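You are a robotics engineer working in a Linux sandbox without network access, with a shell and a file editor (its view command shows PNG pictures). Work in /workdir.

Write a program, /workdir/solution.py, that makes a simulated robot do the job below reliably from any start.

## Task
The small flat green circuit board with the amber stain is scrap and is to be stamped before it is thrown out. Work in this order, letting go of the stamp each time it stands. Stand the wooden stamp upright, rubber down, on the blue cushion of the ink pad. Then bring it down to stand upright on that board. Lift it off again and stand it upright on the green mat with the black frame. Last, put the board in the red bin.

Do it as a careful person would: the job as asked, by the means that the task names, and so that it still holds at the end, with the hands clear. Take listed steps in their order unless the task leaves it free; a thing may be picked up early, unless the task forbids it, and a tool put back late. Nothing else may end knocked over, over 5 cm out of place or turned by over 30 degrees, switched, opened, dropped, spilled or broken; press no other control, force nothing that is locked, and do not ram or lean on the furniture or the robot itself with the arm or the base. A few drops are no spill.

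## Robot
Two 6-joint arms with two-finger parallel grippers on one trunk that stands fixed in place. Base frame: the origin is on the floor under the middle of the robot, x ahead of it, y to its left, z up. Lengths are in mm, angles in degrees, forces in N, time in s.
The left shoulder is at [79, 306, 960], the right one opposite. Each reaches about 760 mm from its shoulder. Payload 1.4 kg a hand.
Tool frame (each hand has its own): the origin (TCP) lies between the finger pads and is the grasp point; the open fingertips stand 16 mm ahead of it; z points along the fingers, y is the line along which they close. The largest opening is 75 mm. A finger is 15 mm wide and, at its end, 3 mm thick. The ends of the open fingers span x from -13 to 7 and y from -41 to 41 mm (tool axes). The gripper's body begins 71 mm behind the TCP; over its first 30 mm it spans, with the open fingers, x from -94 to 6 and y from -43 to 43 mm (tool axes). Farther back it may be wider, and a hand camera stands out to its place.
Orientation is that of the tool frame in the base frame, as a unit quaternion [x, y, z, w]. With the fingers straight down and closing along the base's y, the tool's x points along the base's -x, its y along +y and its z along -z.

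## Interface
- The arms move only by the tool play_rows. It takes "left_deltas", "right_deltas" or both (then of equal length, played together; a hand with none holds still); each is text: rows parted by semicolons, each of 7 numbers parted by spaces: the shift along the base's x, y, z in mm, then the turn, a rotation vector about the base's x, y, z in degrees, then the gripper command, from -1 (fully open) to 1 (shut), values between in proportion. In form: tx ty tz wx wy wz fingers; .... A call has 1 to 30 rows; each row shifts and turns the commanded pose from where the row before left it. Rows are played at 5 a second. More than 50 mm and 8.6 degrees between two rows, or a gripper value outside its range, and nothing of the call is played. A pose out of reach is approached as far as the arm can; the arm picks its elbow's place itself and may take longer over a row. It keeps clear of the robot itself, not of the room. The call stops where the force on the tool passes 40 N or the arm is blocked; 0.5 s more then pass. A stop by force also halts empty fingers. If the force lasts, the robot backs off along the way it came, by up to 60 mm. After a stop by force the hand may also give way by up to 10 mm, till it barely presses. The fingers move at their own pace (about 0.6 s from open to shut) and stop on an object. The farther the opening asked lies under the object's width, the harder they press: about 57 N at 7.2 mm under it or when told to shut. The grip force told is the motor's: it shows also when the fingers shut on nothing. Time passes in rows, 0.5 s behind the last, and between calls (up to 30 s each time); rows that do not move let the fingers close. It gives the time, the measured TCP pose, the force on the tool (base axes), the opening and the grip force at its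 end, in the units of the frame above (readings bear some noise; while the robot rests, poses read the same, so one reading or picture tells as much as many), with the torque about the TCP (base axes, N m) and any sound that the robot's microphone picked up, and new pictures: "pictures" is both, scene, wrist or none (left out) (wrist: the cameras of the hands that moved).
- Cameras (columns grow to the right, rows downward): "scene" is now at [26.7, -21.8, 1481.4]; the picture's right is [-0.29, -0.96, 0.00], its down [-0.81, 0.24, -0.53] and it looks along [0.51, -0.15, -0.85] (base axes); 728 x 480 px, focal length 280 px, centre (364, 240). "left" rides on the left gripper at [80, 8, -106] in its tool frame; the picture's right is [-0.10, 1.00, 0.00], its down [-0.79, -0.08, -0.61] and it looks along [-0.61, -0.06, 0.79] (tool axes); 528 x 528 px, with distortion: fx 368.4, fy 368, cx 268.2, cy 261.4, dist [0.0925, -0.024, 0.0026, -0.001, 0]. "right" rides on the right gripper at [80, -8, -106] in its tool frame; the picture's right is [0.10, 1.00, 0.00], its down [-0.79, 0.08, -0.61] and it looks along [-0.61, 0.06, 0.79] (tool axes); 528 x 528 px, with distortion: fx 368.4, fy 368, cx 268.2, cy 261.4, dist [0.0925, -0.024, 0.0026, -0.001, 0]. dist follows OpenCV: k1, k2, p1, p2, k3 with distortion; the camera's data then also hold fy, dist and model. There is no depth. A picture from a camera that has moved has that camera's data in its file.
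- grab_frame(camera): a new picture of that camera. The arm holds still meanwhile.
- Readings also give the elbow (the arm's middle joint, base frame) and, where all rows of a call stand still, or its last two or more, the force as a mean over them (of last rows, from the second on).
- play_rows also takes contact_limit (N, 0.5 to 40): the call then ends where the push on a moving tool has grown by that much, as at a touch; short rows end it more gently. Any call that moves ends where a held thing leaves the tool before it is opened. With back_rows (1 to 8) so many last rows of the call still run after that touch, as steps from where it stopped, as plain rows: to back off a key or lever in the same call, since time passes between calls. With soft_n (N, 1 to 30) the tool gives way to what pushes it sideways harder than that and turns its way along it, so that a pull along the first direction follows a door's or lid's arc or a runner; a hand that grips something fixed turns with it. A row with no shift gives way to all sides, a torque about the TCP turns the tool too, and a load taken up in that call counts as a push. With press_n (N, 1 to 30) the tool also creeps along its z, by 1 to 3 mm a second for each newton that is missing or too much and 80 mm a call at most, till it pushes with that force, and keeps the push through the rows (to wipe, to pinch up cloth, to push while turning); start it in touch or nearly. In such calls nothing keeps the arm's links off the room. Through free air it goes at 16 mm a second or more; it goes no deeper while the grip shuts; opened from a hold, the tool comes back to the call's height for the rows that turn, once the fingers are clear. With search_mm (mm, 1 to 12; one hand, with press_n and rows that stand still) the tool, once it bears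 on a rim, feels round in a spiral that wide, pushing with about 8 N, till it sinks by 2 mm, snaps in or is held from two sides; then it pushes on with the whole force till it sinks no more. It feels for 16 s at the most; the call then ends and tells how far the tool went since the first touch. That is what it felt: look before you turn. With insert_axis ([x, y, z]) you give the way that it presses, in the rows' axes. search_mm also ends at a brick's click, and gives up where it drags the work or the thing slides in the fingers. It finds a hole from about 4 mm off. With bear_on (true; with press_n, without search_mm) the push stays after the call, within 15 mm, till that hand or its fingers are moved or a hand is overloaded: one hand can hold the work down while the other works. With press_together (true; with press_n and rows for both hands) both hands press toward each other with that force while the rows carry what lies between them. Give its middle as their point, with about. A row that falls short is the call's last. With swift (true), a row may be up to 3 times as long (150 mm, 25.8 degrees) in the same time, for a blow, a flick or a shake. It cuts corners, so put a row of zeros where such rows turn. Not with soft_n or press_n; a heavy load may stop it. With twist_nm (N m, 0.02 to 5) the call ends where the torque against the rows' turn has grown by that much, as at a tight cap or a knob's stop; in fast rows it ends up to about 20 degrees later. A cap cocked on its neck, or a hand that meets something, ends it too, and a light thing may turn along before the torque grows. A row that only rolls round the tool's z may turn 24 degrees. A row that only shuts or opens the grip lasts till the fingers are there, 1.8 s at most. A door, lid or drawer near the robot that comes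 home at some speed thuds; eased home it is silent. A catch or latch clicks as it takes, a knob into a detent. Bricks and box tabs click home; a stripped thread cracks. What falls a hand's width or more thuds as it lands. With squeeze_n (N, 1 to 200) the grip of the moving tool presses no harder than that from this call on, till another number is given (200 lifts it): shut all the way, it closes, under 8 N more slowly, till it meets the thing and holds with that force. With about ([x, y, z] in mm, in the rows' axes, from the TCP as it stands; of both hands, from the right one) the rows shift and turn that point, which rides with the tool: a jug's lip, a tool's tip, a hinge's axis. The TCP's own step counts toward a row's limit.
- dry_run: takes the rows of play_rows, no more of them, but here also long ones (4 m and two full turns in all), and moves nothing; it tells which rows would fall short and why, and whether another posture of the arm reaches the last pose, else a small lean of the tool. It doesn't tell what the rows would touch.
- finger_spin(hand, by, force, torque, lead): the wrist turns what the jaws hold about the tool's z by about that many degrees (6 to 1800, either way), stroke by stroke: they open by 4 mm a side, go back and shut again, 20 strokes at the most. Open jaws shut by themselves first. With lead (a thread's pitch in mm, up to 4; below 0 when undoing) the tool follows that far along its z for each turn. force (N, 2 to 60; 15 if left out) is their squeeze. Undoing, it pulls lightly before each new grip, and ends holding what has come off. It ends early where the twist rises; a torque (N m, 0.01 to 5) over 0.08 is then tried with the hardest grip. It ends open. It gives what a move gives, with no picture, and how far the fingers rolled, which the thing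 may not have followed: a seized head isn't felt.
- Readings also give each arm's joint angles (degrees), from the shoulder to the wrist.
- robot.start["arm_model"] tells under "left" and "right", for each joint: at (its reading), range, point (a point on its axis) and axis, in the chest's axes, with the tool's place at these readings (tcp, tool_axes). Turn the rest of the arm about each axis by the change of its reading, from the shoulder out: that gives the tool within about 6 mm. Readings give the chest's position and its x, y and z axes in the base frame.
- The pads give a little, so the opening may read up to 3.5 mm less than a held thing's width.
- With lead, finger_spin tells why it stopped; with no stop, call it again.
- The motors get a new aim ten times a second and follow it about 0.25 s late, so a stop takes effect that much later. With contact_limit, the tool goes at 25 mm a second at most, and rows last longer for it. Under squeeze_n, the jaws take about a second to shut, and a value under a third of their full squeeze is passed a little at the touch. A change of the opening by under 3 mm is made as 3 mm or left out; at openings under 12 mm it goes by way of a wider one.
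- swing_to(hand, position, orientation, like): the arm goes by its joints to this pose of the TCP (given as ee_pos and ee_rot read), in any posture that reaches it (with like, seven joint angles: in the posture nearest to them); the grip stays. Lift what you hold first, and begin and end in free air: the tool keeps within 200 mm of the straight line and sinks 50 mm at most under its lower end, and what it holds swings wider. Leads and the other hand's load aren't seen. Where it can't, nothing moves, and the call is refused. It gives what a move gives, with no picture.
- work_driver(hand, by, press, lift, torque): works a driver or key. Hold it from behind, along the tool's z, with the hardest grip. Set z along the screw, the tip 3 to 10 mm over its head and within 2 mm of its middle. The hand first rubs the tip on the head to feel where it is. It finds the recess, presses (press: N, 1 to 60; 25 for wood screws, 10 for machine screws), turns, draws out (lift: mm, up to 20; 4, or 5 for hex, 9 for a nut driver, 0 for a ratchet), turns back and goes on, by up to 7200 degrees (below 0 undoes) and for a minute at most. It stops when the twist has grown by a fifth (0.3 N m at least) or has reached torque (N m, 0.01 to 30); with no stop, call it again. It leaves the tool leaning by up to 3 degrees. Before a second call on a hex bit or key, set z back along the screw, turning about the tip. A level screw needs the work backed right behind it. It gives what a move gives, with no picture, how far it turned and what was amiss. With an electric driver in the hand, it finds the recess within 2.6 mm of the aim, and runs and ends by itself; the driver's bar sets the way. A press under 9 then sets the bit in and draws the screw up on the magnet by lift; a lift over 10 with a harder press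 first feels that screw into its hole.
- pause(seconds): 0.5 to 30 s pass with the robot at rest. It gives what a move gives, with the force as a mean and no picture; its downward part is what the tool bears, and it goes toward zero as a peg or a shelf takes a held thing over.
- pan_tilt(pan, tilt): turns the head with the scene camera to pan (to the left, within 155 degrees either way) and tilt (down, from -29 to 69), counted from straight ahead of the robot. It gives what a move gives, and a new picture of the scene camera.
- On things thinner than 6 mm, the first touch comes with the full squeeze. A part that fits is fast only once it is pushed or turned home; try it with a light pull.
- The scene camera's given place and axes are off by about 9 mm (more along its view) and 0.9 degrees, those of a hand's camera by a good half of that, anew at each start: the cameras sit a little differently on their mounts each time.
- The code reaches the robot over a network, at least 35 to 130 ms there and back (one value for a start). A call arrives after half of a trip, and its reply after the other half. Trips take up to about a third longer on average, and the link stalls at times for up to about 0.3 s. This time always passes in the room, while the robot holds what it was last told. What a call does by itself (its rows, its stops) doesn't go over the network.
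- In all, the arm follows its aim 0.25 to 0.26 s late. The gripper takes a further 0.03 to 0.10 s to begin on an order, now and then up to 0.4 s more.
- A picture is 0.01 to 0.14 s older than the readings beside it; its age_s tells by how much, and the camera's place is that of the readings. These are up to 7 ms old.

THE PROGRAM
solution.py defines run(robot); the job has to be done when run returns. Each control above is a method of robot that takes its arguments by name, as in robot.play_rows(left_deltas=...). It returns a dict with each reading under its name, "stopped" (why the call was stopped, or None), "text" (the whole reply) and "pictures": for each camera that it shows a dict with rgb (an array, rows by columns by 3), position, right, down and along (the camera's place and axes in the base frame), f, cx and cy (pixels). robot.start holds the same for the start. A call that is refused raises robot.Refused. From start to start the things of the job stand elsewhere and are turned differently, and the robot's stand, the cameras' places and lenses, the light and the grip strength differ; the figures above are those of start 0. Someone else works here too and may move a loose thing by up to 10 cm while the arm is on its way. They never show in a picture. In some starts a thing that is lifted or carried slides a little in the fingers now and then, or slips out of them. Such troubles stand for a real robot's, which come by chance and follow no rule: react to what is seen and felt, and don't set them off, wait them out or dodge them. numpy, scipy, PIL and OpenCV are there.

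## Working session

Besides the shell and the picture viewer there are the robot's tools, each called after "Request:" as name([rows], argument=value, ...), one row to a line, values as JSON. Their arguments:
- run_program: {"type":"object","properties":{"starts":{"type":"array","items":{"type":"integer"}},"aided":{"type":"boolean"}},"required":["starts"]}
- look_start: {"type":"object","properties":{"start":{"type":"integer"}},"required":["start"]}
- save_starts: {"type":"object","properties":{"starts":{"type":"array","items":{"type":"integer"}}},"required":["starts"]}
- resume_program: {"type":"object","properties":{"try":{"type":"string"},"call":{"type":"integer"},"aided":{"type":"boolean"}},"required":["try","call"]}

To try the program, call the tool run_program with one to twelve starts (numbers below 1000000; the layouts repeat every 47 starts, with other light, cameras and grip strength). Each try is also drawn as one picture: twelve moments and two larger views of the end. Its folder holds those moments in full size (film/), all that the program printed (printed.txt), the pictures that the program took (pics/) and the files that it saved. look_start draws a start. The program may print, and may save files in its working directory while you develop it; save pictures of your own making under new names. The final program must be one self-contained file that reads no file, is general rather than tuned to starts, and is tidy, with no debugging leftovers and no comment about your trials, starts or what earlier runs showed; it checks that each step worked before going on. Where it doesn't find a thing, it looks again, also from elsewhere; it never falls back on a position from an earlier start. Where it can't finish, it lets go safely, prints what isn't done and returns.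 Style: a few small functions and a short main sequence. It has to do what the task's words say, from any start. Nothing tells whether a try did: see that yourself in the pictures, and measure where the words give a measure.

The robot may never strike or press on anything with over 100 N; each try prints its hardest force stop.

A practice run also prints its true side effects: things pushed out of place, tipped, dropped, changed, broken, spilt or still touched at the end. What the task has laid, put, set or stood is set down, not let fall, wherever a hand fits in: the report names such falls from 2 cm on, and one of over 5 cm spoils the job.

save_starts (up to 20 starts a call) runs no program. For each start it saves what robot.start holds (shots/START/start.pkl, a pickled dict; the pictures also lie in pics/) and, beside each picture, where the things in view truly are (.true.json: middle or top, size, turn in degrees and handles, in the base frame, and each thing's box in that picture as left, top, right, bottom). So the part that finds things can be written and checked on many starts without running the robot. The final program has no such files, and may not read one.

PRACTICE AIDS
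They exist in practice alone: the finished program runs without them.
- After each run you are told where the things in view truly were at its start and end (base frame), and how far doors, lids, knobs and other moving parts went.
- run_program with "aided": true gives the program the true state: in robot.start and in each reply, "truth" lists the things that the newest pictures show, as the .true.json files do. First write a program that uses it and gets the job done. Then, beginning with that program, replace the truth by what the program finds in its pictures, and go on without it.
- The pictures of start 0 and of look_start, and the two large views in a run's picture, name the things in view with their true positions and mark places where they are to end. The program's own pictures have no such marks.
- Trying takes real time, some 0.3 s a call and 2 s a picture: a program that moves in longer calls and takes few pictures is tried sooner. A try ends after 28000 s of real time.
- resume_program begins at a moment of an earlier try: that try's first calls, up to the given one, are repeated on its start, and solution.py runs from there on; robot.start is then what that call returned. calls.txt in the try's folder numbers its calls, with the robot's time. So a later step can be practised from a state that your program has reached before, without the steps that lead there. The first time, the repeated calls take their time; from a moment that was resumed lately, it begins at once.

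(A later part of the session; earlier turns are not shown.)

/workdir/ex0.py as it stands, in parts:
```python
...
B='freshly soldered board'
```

```bash
cd /workdir; python3 cal.py runs/009_start10 runs/009_start29 | grep -v "^l" | cut -c1-130; python3 - <<'E'
import pickle,cv2,numpy as np
ims=[]
for d in ('009_start10','009_start29'):
    L=pickle.load(open(f'/workdir/runs/{d}/log.pkl','rb'))
    for i,l in enumerate(L):
        if l[0] in('red reject bin','rubber stamp','fing'):
            im=l[4]['pictures'][l[1]]['rgb'][::-1,::-1,::-1].copy();cv2.putText(im,f'{d[-2:]} {i}',(4,16),0,.6,(0,255,255),2);ims.append(im)
print(len(ims))
ims=ims[:3]+ims[3:6]+ims[8:11]+ims[11:14]
cv2.imwrite('/workdir/v/a.png',np.vstack([np.hstack(ims[k:k+3]) for k in range(0,12,3)]))
E
```

```text
runs/009_start10
scene [ -1.5  19.5 -16.7  -1.4  -0.5  -1.4] 0.391922044323472 [2.  5.  3.9 0.3 0.2 0.2]
r  [27 25 82 50  7 18] dTCP [-16.3  -0.8  -1.8] rot(arm) [-2.7  1.3  1.3] tool [ 2.2  0.3 -2.3] 123 0.3 0.19
r  [ 30  67  19  72  -5 -12] dTCP [ 52.1  26.4 -19.4] rot(arm) [  6.2 -13.4 -12.3] tool [  2.1 -14.4  12.5] 33 0.3 0.50
r  [24 23 87 46  7 14] dTCP [-5.  -1.7  1.6] rot(arm) [-2.   2.3  1.6] tool [ 1.6  1.6 -2.5] 210 0.3 0.14
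runs/009_start29
scene [ 10.8  14.8 -10.2  -1.5  -0.1  -0.5] 0.2539263203967457 [2.4 6.  5.1 0.4 0.3 0.3]
r  [33 47 46 63 -4 -9] dTCP [-5.2 -7.1 -4.5] rot(arm) [3.2 2.7 2.4] tool [-4.3  2.1 -0.7] 89 0.5 0.45
r  [22 24 85 48  5 12] dTCP [-10.6   2.2  -1.8] rot(arm) [1.8 1.9 2. ] tool [-2.1  2.2 -1.3] 183 0.3 0.10
r  [ 24  53  34  72 -14 -34] dTCP [ -7.3 -11.7   0.5] rot(arm) [1.5 2.4 2.6] tool [-3.5  1.  -1.3] 93 0.3 0.36
r  [23 30 76 53 12 25] dTCP [-6.5 -4.3 -3.1] rot(arm) [2.9 1.4 2.9] tool [-2.9  2.5 -1.9] 108 0.2 0.15
r  [ 24  57  24  76 -11 -26] dTCP [-6.4 -7.  -2.5] rot(arm) [1.3 1.2 1.2] tool [-2.1  0.4 -0.4] 115 0.3 0.39
r  [13 15 99 43  1  4] dTCP [-10.2   2.5  -2. ] rot(arm) [1.9 1.3 2.2] tool [-2.5  1.5 -1.2] 206 0.3 0.12
r red [-48  -3 105  56 -40 -57] dTCP [ 31.3 -85.6 -31.1] rot(arm) [ 9.9  7.  16.4] tool [-19.   -6.   -4.3] 165 0.6 0.29
20
```

View /workdir/v/a.png

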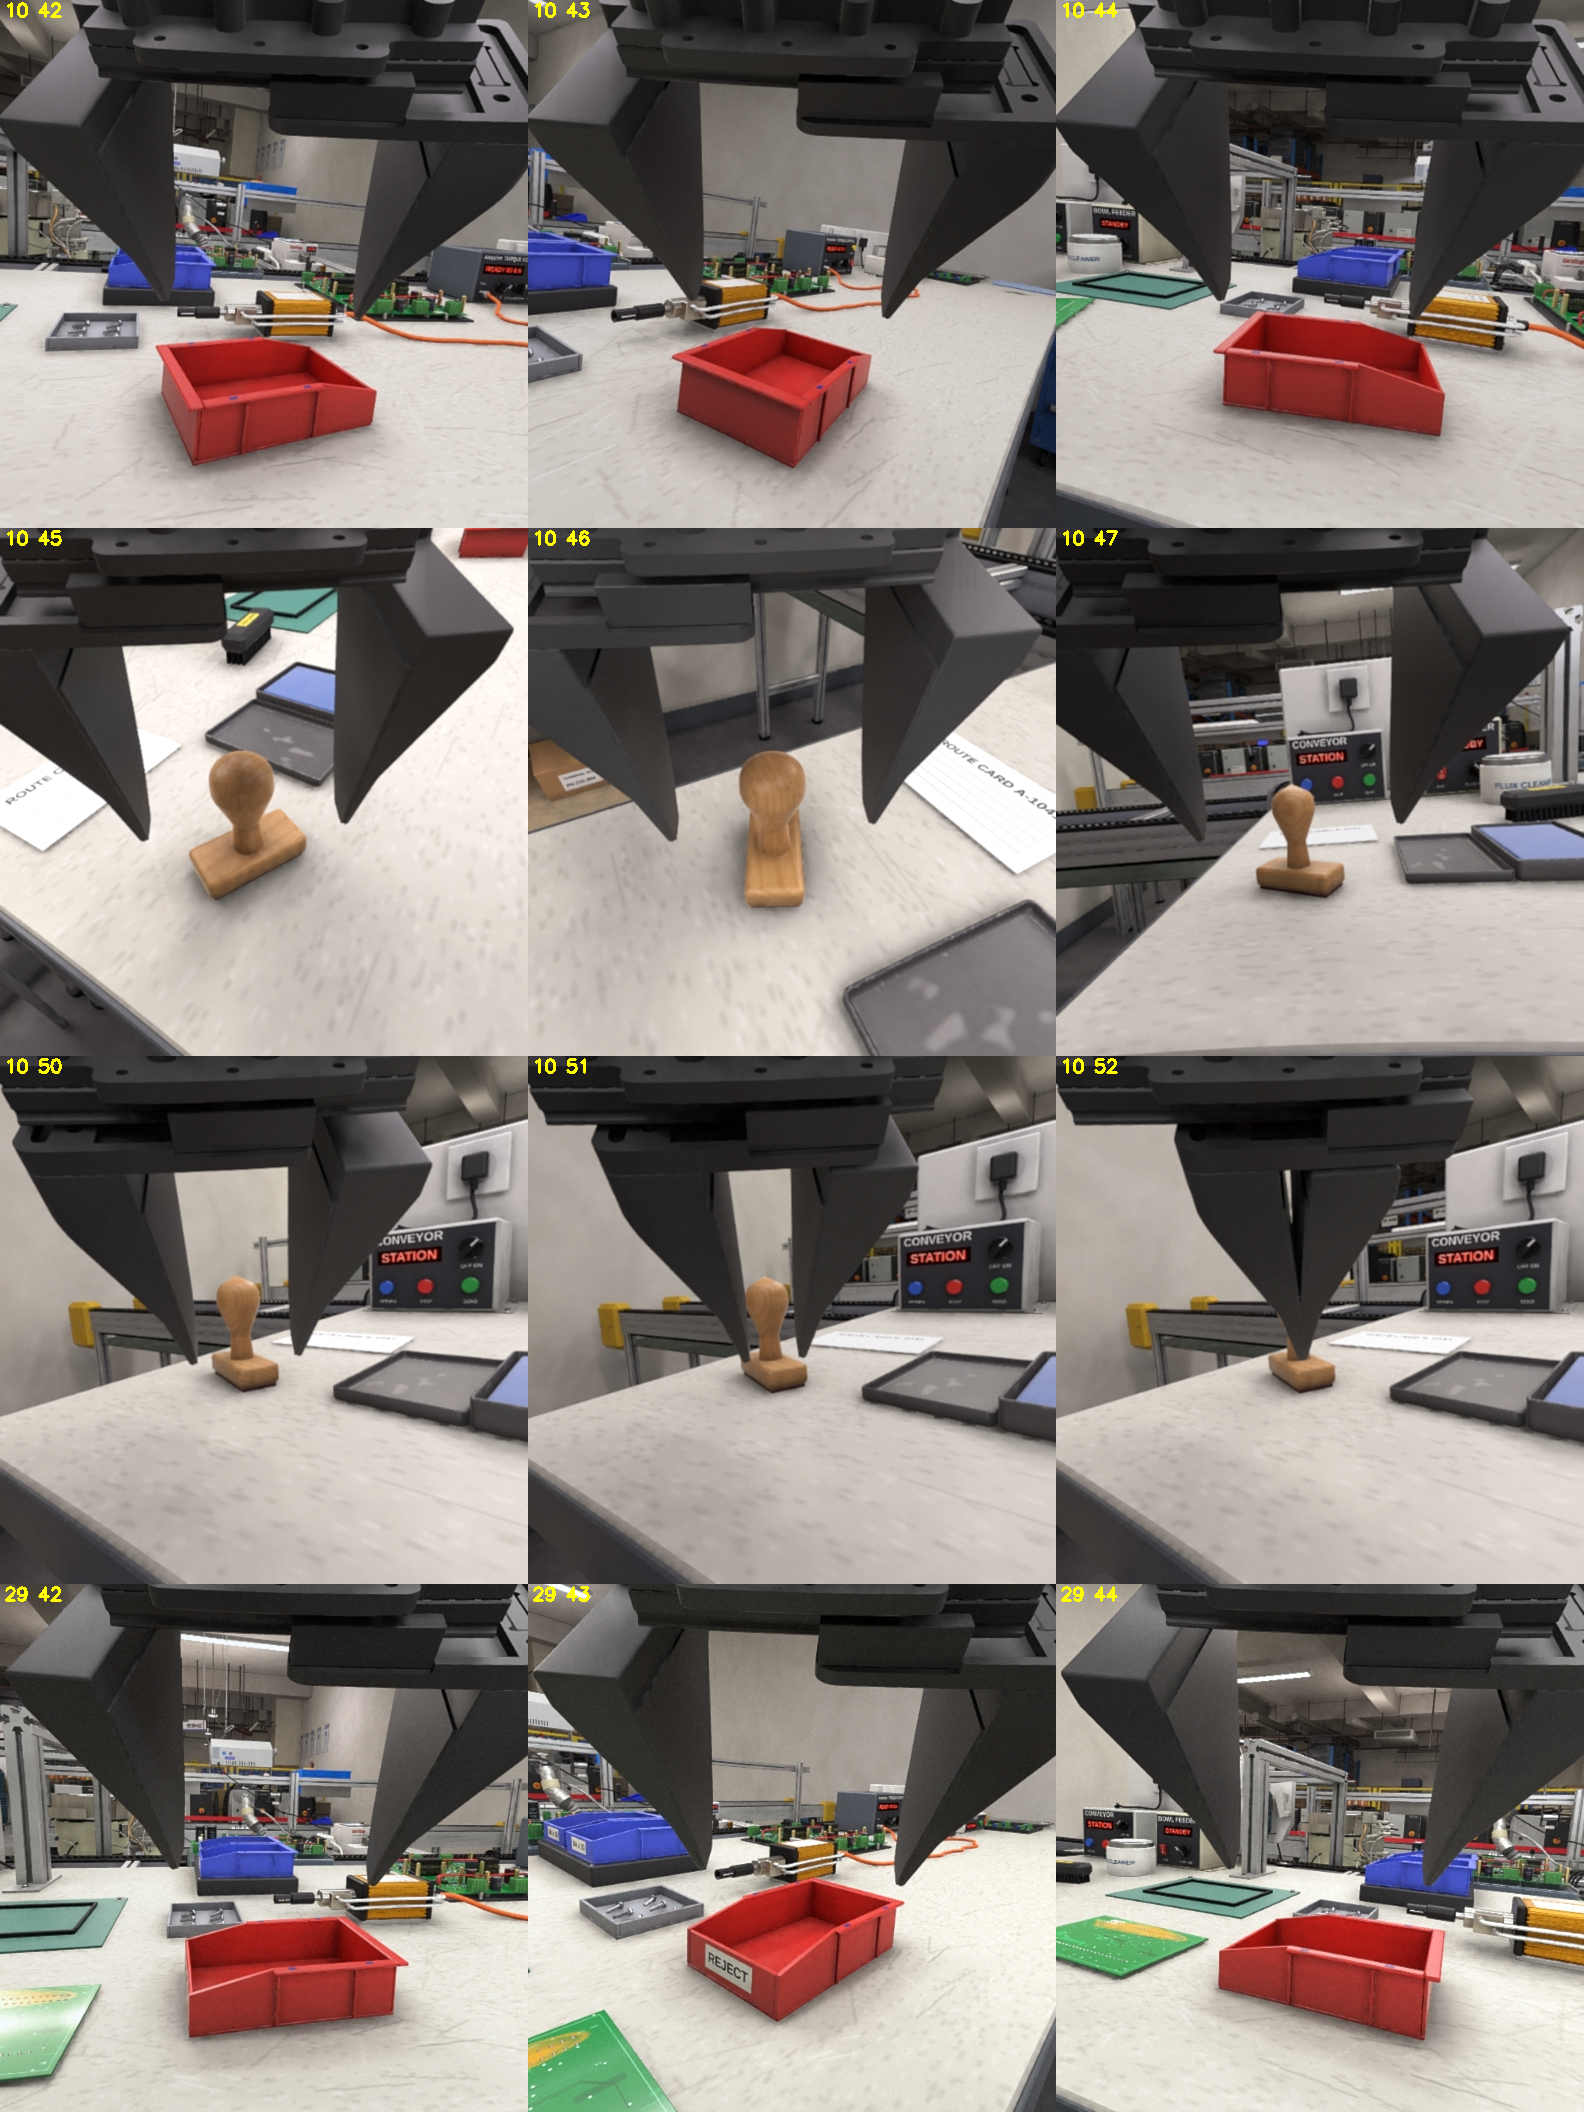

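```bash
cd /workdir; cat > col.py <<'E'
import pickle,json,cv2,numpy as np,glob
np.set_printoptions(precision=2,suppress=True,linewidth=200)
def hsv(rgb):
    f=rgb.astype(np.float32)
    pale=f[(f.min(2)>0.7*f.max(2))]
    lum=pale.sum(1);w=np.median(pale[lum>np.percentile(lum,75)],0)
    return cv2.cvtColor(f/w,cv2.COLOR_RGB2HSV),w
R={}
def add(k,px):
    if len(px)>5: R.setdefault(k,[]).append(np.percentile(px,[10,50,90],axis=0).T.ravel())
W=[]
def do(rgb,things,pre):
    h,w=hsv(rgb);W.append(w)
    for t in things:
        if 'box' not in t: continue
        l,tp,r,b=t['box'];px=h[tp:b,l:r].reshape(-1,3);px=px[(px[:,1]>.25)&(px[:,2]>.15)]
        H=px[:,0];n=t['name']
        if n=='rubber stamp': add(pre+'wood',px[(H<60)&(H>10)])
        if n=='ink pad': add(pre+'blue',px[(H>190)&(H<260)])
        if n.startswith('fresh'): add(pre+'green',px[(H>90)&(H<190)]);add(pre+'amber',px[(H>15)&(H<70)])
        if n.startswith('clean'): add(pre+'mat',px[(H>90)&(H<190)])
        if n.startswith('red'): q=px[(H<20)|(H>330)].copy();q[:,0]=(q[:,0]+180)%360-180;add(pre+'red',q)
for i in range(60):
    s=pickle.load(open(f'shots/{i}/start.pkl','rb'))
    do(s['pictures']['scene']['rgb'],json.load(open(f'shots/{i}/pics/000_scene.true.json'))['things'],'s_')
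print('white',np.min(W,0),np.max(W,0))
for k,v in R.items():
    v=np.array(v);print(k,len(v));print('  min',v.min(0));print('  max',v.max(0))
E
python3 col.py
```

```text
white [195. 184. 169.] [255. 255. 255.]
s_wood 60
  min [26.01 28.38 29.76  0.29  0.39  0.48  0.45  0.65  0.86]
  max [29.45 34.97 51.05  0.39  0.48  0.55  0.73  0.98  1.  ]
s_green 60
  min [124.93 136.7  139.84   0.26   0.29   0.38   0.65   0.73   0.83]
  max [141.08 144.95 174.65   0.45   0.65   0.69   0.88   0.97   1.03]
s_amber 58
  min [38.56 39.41 41.14  0.25  0.25  0.26  0.77  0.96  1.  ]
  max [59.32 60.   66.08  0.51  0.65  0.71  1.02  1.15  1.19]
s_mat 60
  min [151.44 165.45 166.67   0.26   0.27   0.29   0.48   0.7    0.72]
  max [173.86 175.05 177.78   0.3    0.34   0.38   0.85   0.91   0.94]
s_red 60
  min [-5.5  -0.79  0.75  0.29  0.48  0.7   0.39  0.54  0.61]
  max [0.78 1.87 6.16 0.58 0.71 0.92 0.63 0.89 1.07]
s_blue 60
  min [218.75 219.86 222.86   0.4    0.52   0.55   0.38   0.79   0.83]
  max [222.92 223.83 226.44   0.53   0.63   0.66   0.62   1.     1.  ]
```

```bash
mkdir -p /workdir/src; cd /workdir/src; cat > a_geom.py <<'E'
"""Stamp the scrap board and put it in the red bin. Lengths in mm, angles in degrees."""
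from itertools import product

import cv2
import numpy as np
from scipy.ndimage import map_coordinates
from scipy.optimize import least_squares
from scipy.spatial.transform import Rotation

BENCH = 885.0
UP = np.array([0.0, 0.0, 1.0])
inv, norm = np.linalg.inv, np.linalg.norm


class Trouble(Exception):
    """A step did not work out; the job takes a new look and tries it again."""


# ---------------------------------------------------------------- poses (4 x 4 matrices)

def shift(x=0.0, y=0.0, z=0.0):
    T = np.eye(4)
    T[:3, 3] = x, y, z
    return T


def turn(x=0.0, y=0.0, z=0.0):
    """The pose of a rotation vector."""
    T = np.eye(4)
    T[:3, :3] = cv2.Rodrigues(np.radians([x, y, z]))[0]
    return T


def nudged(T, d):
    """T shifted by d[:3] and turned about its own origin by d[3:], both in base axes."""
    out = turn(*d[3:]) @ T
    out[:3, 3] = T[:3, 3] + d[:3]
    return out


def step(A, B):
    """The nudge that takes pose A to pose B."""
    return np.r_[B[:3, 3] - A[:3, 3], Rotation.from_matrix(B[:3, :3] @ A[:3, :3].T).as_rotvec(degrees=True)]


def apply(T, points):
    return np.asarray(points, float) @ T[:3, :3].T + T[:3, 3]


def yaw_of(T):
    return np.degrees(np.arctan2(T[1, 0], T[0, 0]))


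def lean_of(T):
    return np.degrees(np.arccos(np.clip(T[2, 2], -1, 1)))


def on_bench(x, y, yaw):
    return shift(x, y, BENCH) @ turn(z=yaw)


# ---------------------------------------------------------------- shapes (lists of convex parts)

def box(xs, ys, zs):
    return np.array(list(product(xs, ys, zs)), float)


def lathe(*profile):
    a = np.radians(np.arange(0, 360, 15))
    return np.vstack([np.c_[r * np.cos(a), r * np.sin(a), z + 0 * a] for r, z in profile])


SHAPES = {
    'stamp': [np.vstack([box((-31, 31), (-13, 13), (4, 15)), box((-28, 28), (-16, 16), (4, 15)),
                         box((-28, 28), (-13, 13), (3, 18))]),
              lathe((9, 17), (7.5, 35)),
              lathe((7.5, 35), (12.5, 47), (15.5, 57), (16, 62), (14.5, 69), (10, 75), (3, 78))],
    'cushion': [box((-48, 48), (-29, 29), (14,))],
    'board': [box((-80, 80), (-50, 50), (0, 1.6))],
    'mat': [box((-120, 120), (-90, 90), (0, 3))],
    'bin': [np.vstack([box((-75, 75), (-47, 47), (0,)), box((-75,), (-47, 47), (28,)),
                       box((-15, 75), (-47, 47), (44,))]),
            box((-15, 75), (-53, 53), (42, 44)), box((75, 85), (-53, 53), (42, 44))],
}
# Hue range, least saturation, and the channel mix that falls off at the thing's outline.
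COLOURS = {
    'stamp': (15, 36, 0.27, (1, 0, -1)),
    'cushion': (205, 240, 0.25, (-1, 0, 1)),
    'board': (37, 157, 0.15, (0, 1, -1)),
    'mat': (157, 195, 0.14, (-1, 1, 0)),
    'bin': (-15, 12, 0.30, (1, -1, 0)),
}


def hand_shape(opening):
    """The two fingers and the gripper's body, in the tool frame."""
    finger = np.array([(6, 0, 17), (-2, 0, 17), (6, 4, 17), (-14, 0, 3), (7, 24, -50), (7, 0, -70),
                       (-75, 0, -60), (-75, 20, -70), (7, 24, -70)], float) + (0, opening / 2, 0)
    return [finger, finger * (1, -1, 1), box((-94, 8), (-55, 55), (-100, -60))]


E
cat > b_see.py <<'E'
# ---------------------------------------------------------------- seeing

class Eye:
    """What has been learnt about a camera's pose error: a twist and a height, with their covariance."""

    def __init__(self, twist, height):
        self.error = np.zeros(4)
        self.cov = np.diag([twist, twist, twist, height]) ** 2.0

    def true(self, read, more=0.0):
        e = self.error + more
        return shift(z=e[3]) @ read @ turn(*e[:3])

    def read(self, true):
        return shift(z=-self.error[3]) @ true @ turn(*-self.error[:3])


class View:
    """A picture, white-balanced on the bench, from a camera at `mount` on a carrier read at `carrier`."""

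    def __init__(self, picture, eye, carrier=None, mount=np.eye(4)):
        self.eye, self.mount = eye, mount
        self.carrier = camera_pose(picture) if carrier is None else carrier
        self.K = np.array([[picture['f'], 0, picture['cx']], [0, picture.get('fy', picture['f']), picture['cy']],
                           [0, 0, 1]])
        self.dist = np.array(picture.get('dist', np.zeros(5)), float)
        rgb = cv2.GaussianBlur(picture['rgb'].astype(np.float32), (0, 0), 0.7)
        pale = rgb[rgb.min(2) >= 0.7 * rgb.max(2)]
        self.rgb = rgb / np.median(pale[pale.sum(1) >= np.percentile(pale.sum(1), 75)], 0).clip(1)
        self.hsv = cv2.cvtColor(self.rgb, cv2.COLOR_RGB2HSV)
        self.hidden = np.ones(rgb.shape[:2], bool)
        self.hidden[3:-3, 3:-3] = False

    def pose(self, more=0.0):
        return self.eye.true(self.carrier, more) @ self.mount

    def pixels(self, points):
        p = apply(inv(self.pose()), points)
        xy = p[:, :2] / p[:, 2:].clip(5)
        r2 = (xy ** 2).sum(1, keepdims=True).clip(0, 1.5)
        xy = xy * (1 + self.dist[0] * r2 + self.dist[1] * r2 ** 2)
        return xy * self.K.diagonal()[:2] + self.K[:2, 2]

    def rays(self, pixels):
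        """Pixels as points on the undistorted image plane at distance 1."""
        return cv2.undistortPoints(np.reshape(pixels, (-1, 1, 2)).astype(float), self.K, self.dist)[:, 0]

    def at_height(self, pixel, z):
        T = self.pose()
        ray = T[:3, :3] @ np.r_[self.rays(pixel)[0], 1]
        return T[:3, 3] + ray * (z - T[2, 3]) / min(ray[2], -0.01)

    def draw(self, shape, T, grow=0):
        mask = np.zeros(self.hidden.shape, np.uint8)
        for part in shape:
            hull = cv2.convexHull((self.pixels(apply(T, part)) * 8).clip(-1e5, 1e5).astype(np.int32))
            cv2.fillConvexPoly(mask, hull, 1, shift=3)
        return cv2.dilate(mask, np.ones((2 * grow + 1,) * 2)) > 0

    def coloured(self, name):
        low, high, saturation, _ = COLOURS[name]
        h, s, v = cv2.split(self.hsv)
        mask = ((h - low) % 360 < high - low) & (s > saturation) & (s * v > 0.09)
        return cv2.morphologyEx(mask.astype(np.uint8), cv2.MORPH_OPEN, np.ones((3, 3))) > 0


def camera_pose(picture):
    T = shift(*picture['position'])
    T[:3, :3] = Rotation.from_matrix(np.c_[picture['right'], picture['down'], picture['along']]).as_matrix()
    return T


def outline(view, name, mask):
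    """The mask with its holes filled, and rays through its visible outline, set to a fraction of a pixel."""
    contours = cv2.findContours(mask.astype(np.uint8), cv2.RETR_EXTERNAL, cv2.CHAIN_APPROX_NONE)[0]
    filled = cv2.drawContours(np.zeros(mask.shape, np.float32), contours, -1, 1, -1)
    p = np.vstack(contours)[:, 0]
    p = p[~view.hidden[p[:, 1], p[:, 0]]]
    p = p[::len(p) // 200 + 1]
    smooth = cv2.GaussianBlur(filled, (0, 0), 2)
    n = -np.stack(np.gradient(smooth)[::-1], -1)[p[:, 1], p[:, 0]]
    n /= norm(n, axis=1, keepdims=True) + 1e-9
    s = np.arange(-2.5, 4, 0.5)
    line = p[:, None] + n[:, None] * s[:, None]
    profile = map_coordinates(view.rgb @ COLOURS[name][3], line.transpose(2, 0, 1)[::-1], order=1, mode='nearest')
    fall = (-np.diff(profile)).clip(0) ** 2
    p = p + n * (fall @ (s[1:] - 0.25) / (fall.sum(1) + 1e-9))[:, None]
    p = p[fall.max(1, initial=0) > 0.012 ** 2]
    return filled > 0, view.rays(p) if len(p) >= 20 else None


def outline_gaps(shape, T, rays):
    """How far outside of the shape's silhouette each ray passes; T is the shape's pose from the camera."""
    gaps = []
    for part in shape:
        p = apply(T, part)
        p = p[:, :2] / p[:, 2:].clip(5)
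        hull = p[cv2.convexHull(p.astype(np.float32), returnPoints=False)[:, 0]]
        side = np.roll(hull, -1, 0) - hull
        n = side[:, ::-1] * (1, -1) / (norm(side, axis=1, keepdims=True) + 1e-12)
        gaps.append((rays @ n.T - (hull * n).sum(1)).max(1))
    return np.min(gaps, 0)


def fit(view, shape, rays, start, spread, learn=False):
    """The pose near `start` whose silhouette follows the rays; with `learn`, the camera's error is fitted too."""
    root = np.linalg.cholesky(inv(view.eye.cov)).T
    focal, fixed = view.K[0, 0], inv(view.pose())
    x = np.zeros(10 if learn else 6)
    centre = np.vstack(shape).mean(0)
    start, shape = start @ shift(*centre), [part - centre for part in shape]

    def residuals(x, soft):
        camera = inv(view.pose(x[6:])) if learn else fixed
        gaps = outline_gaps(shape, camera @ nudged(start, x[:6]), rays) * focal
        gaps = np.sign(gaps) * soft * np.sqrt(np.log1p((gaps / soft) ** 2))
        return np.r_[gaps * np.sqrt(100 / len(rays)), x[:6] / spread, root @ x[6:] if learn else []]

    for soft in (0.5 * focal * norm(rays.std(0)), 3.0, 0.8):
        result = least_squares(residuals, x, args=(soft,), method='lm', max_nfev=25 * len(x), ftol=1e-4)
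        x = result.x
    if learn:
        learnt = view.eye.error + x[6:], inv(result.jac.T @ result.jac)[6:, 6:]
    return nudged(start, x[:6]) @ shift(*-centre), result.cost, learnt if learn else None


def overlap(view, name, T, mask):
    model, shown = view.draw(SHAPES[name], T), ~view.hidden
    return (model & mask & shown).sum() / max(((model | mask) & shown).sum(), 1)


E
cat > ../shapefit.py <<'E'
import sys,pickle,json
src=open('src/a_geom.py').read()+open('src/b_see.py').read();exec(src)
np.set_printoptions(precision=1,suppress=True,linewidth=200)
NM={'stamp':'rubber stamp','bin':'red reject bin'}
def data(name):
    out=[]
    for d in ('005_start1','007_start1','007_start21','007_start24','009_start10','009_start29'):
        L=pickle.load(open(f'runs/{d}/log.pkl','rb'))
        for tag,h,_,_,r in L:
            if not h or h not in r.get('pictures',{}): continue
            t=[t for t in r['truth'] if t['name']==NM[name] and 'box' in t]
            if not t: continue
            t=t[0];p=r['pictures'][h];tool=shift(*r[h+'_ee_pos']);tool[:3,:3]=Rotation.from_quat(r[h+'_ee_rot']).as_matrix()
            v=View(p,Eye(3,6),tool,inv(tool)@camera_pose(p));v.hidden|=v.draw(hand_shape(r[h+'_grip_width']),tool,14)
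            l,tp,rr,b=t['box'];m=np.zeros_like(v.hidden);m[max(tp-3,0):b+3,max(l-3,0):rr+3]=1;m&=v.coloured(name)
            if m.sum()<2500 or (m&v.hidden).sum()>.1*m.sum(): continue
            n,lab,st,_=cv2.connectedComponentsWithStats(m.astype(np.uint8));m=lab==1+st[1:,4].argmax()
            f,rays=outline(v,name,m)
            T,c,_=fit(v,SHAPES[name],rays,on_bench(*t['centre'][:2],t['yaw']),np.array([20,20,10,3,3,5.]))
            out.append((v,rays,T,f,t))
    return out
def stamp(p):
    a,b,z0,z1,ch,r0,r1,zn,*r=p
    return [np.vstack([box((-31,31),(-16+a,16-a),(z0+ch,z1-ch)),box((-31+a,31-a),(-16,16),(z0+ch,z1-ch)),box((-31+b,31-b),(-16+b,16-b),(z0,z1))]),lathe((r0,17),(r1,zn)),lathe((r1,zn),*zip(r,(47,55,62,69,74,78)))]
def binn(p):
    x0,x1,w,hf,xs,lw,xl,th=p
    return [np.vstack([box((x0,x1),(-w,w),(0,)),box((x0,),(-w,w),(hf,)),box((xs,x1),(-w,w),(44,))]),box((xs,x1+xl),(-lw,lw),(44-th,44))]
for name,f,p in (('stamp',stamp,[3,3,3,18,2,9,7.5,35,12.5,15,16,14.5,10.5,3]),('bin',binn,[-75,75,47,28,-15,53,10,2])):
    D=data(name);p=np.array(p,float);print(name,len(D))
    D=D[:22]
    def res(x):
        sh=f(x[:len(p)]);o=[(x[:len(p)]-p)/8]
        for k,(v,rays,T,m,t) in enumerate(D):
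            d=x[len(p)+6*k:][:6];TT=nudged(T,d);o+= [outline_gaps(sh,inv(v.pose())@TT,rays)*368,step(on_bench(*t['centre'][:2],t['yaw']),TT)/[10,10,7,3,3,3]]
        return np.concatenate(o)
    o=least_squares(res,np.r_[p,np.zeros(6*len(D))],loss='soft_l1',f_scale=.7,max_nfev=25)
    print(o.x[:len(p)],np.median(abs(o.fun)))
    ims=[]
    for k,(v,rays,T,m,t) in enumerate(D[::3][:4]):
        im=(v.rgb.clip(0,1)*255).astype(np.uint8)[...,::-1].copy();TT=nudged(T,o.x[len(p)+18*k:][:6])
        for mm,c in ((v.draw(f(o.x[:len(p)]),TT),(255,0,0)),(v.draw(hand_shape(75),v.carrier),(0,255,255))):
            cv2.drawContours(im,cv2.findContours(mm.astype(np.uint8),cv2.RETR_LIST,1)[0],-1,c,1)
        ims.append(im[::-1,::-1])
    cv2.imwrite(f'v/{name}.png',np.hstack(ims))
cv2.imwrite('v/a.png',np.vstack([cv2.imread('v/stamp.png'),cv2.imread('v/bin.png')]))
E
cd ..; time python3 shapefit.py
```

```text
stamp 0
[ 3.   3.   3.  18.   2.   9.   7.5 35.  12.5 15.  16.  14.5 10.5  3. ] 0.0Traceback (most recent call last):
  File "/workdir/shapefit.py", line 44, in <module>
    cv2.imwrite(f'v/{name}.png',np.hstack(ims))
                                ~~~~~~~~~^^^^^
    return _nx.concatenate(arrs, 1, dtype=dtype, casting=casting)
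           ~~~~~~~~~~~~~~~^^^^^^^^^^^^^^^^^^^^^^^^^^^^^^^^^^^^^^^
ValueError: need at least one array to concatenate

real	0m1.265s
user	0m0.908s
sys	0m0.340s
```

View /workdir/v/a.png

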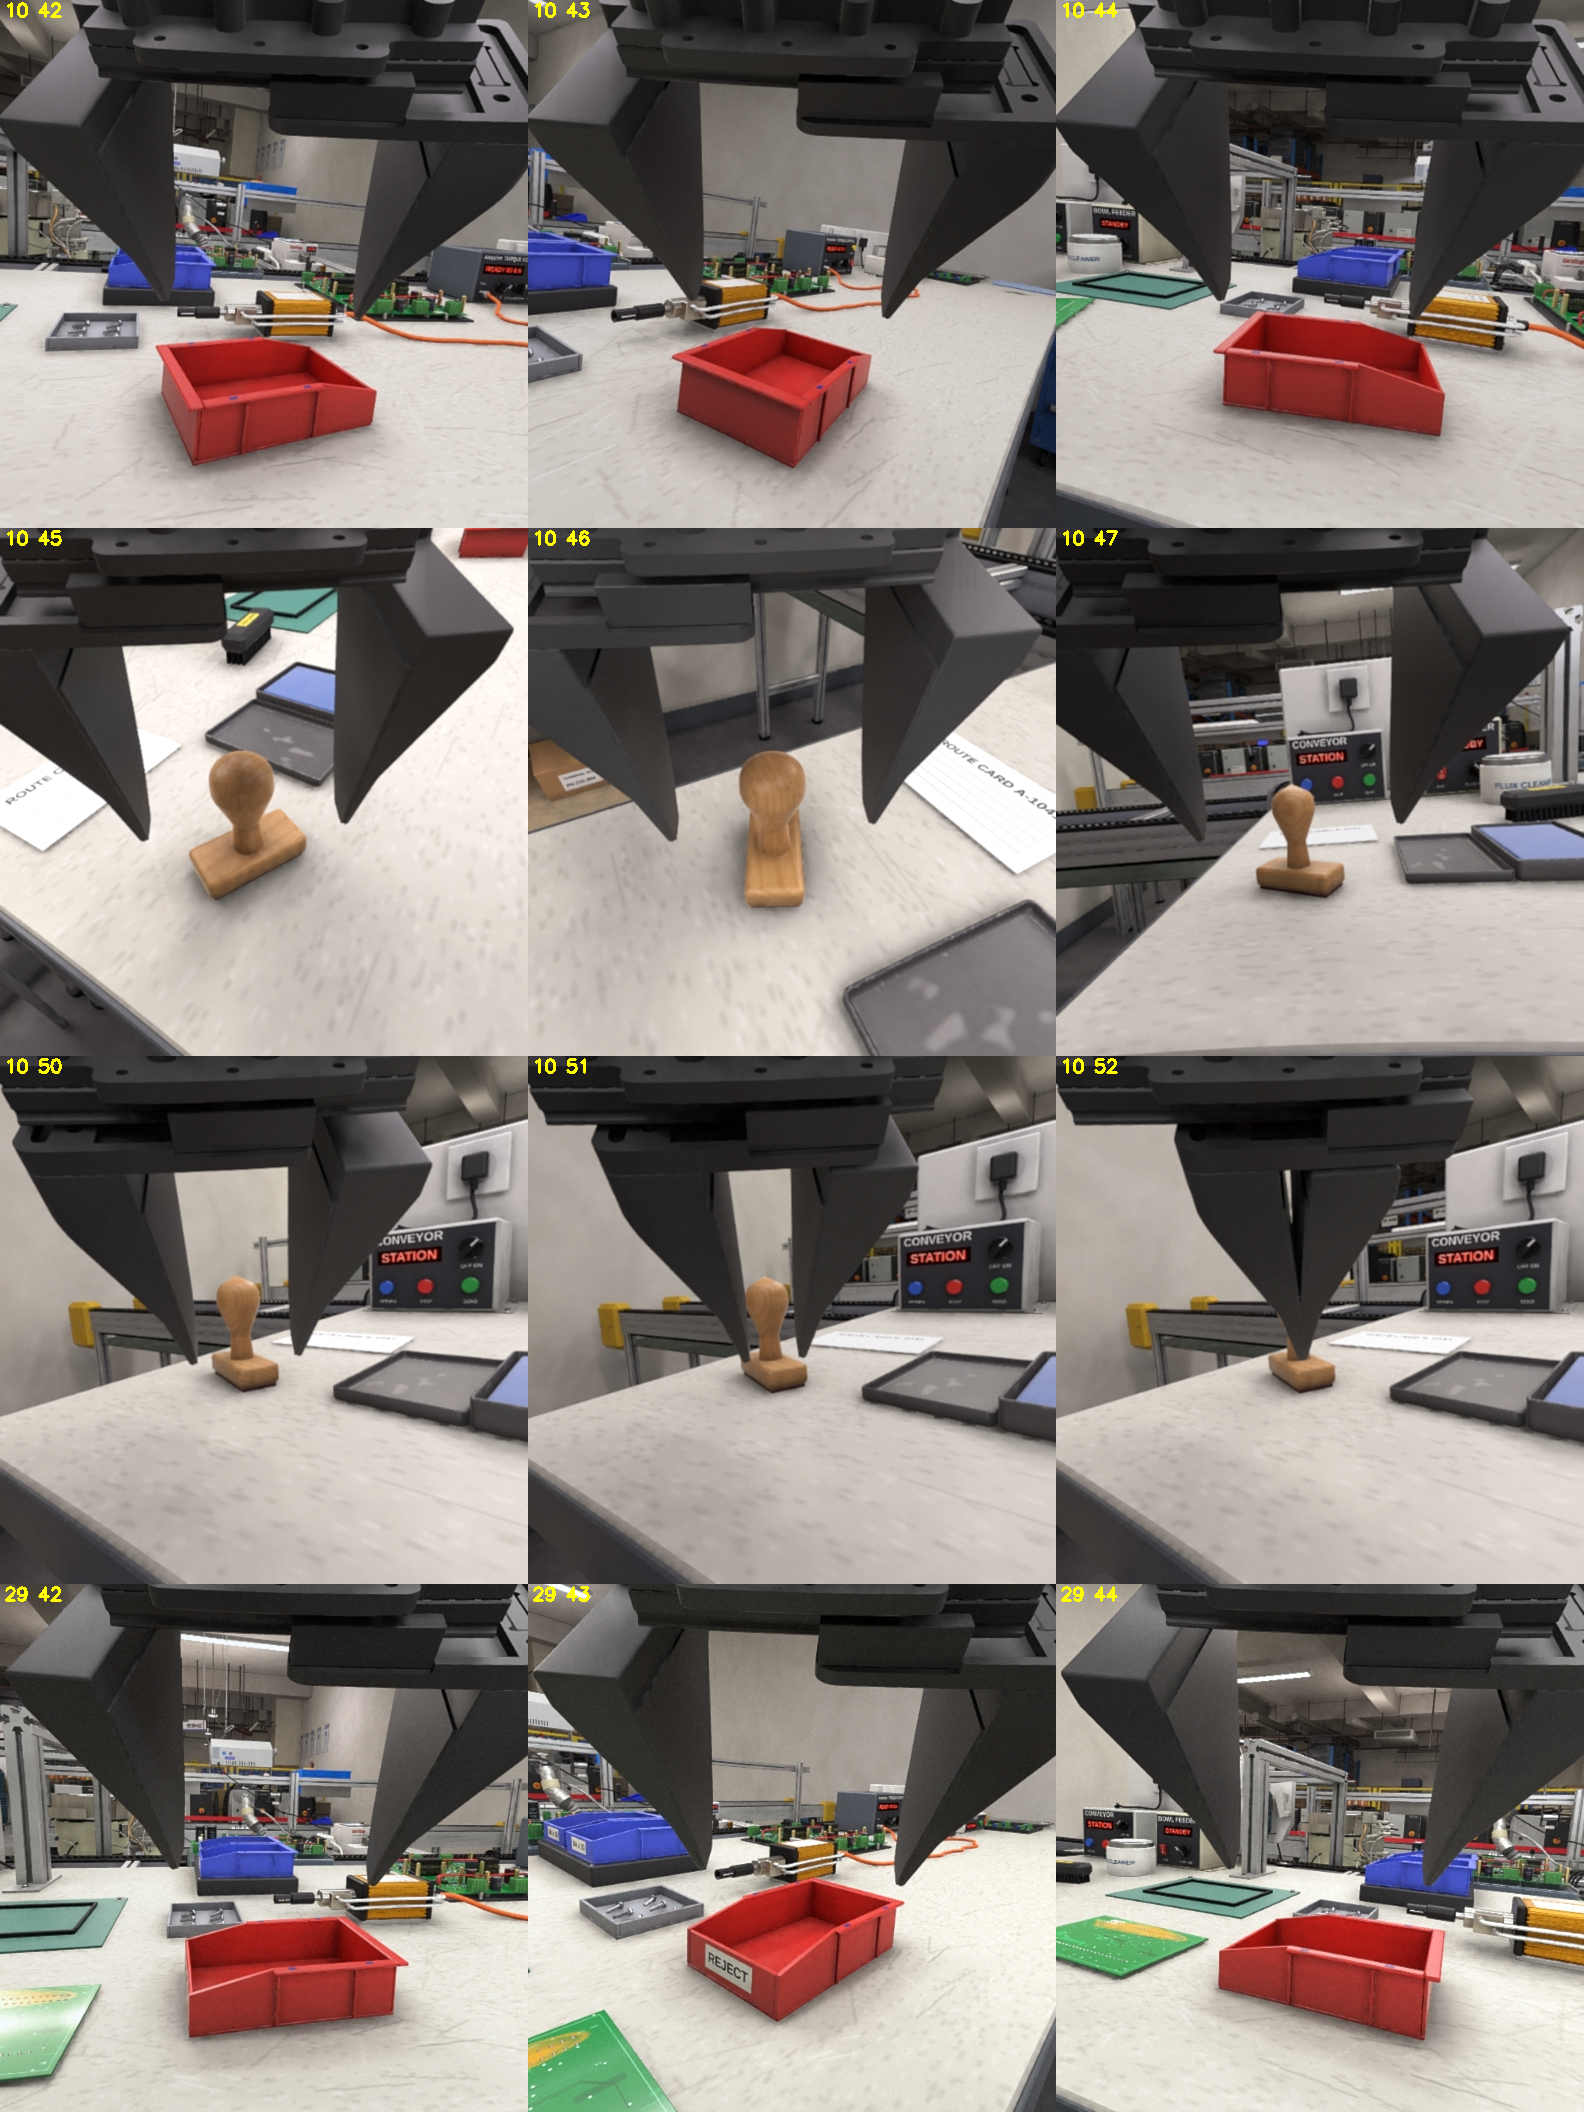

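```bash
cd /workdir; rm v/a.png; sed -i "s/ and 'box' in t\]/ and 'centre' in t]/; s/l,tp,rr,b=t\['box'\];.*m&=v.coloured(name)/m=v.draw(SHAPES[name],on_bench(*t['centre'][:2],t['yaw']),45)\&v.coloured(name)/" shapefit.py; time python3 shapefit.py
```

```text
stamp 32
[ 3.7  2.   3.9 16.9  6.5  8.   7.  37.7 10.4 13.7 15.5 15.1 12.2  5.2] 0.3357743488821495
bin 43
[-84.9  72.6  49.5  30.5 -25.6  53.1   7.1   2.4] 0.14238454165858028
real	1m9.950s
user	1m16.585s
sys	0m0.908s
```

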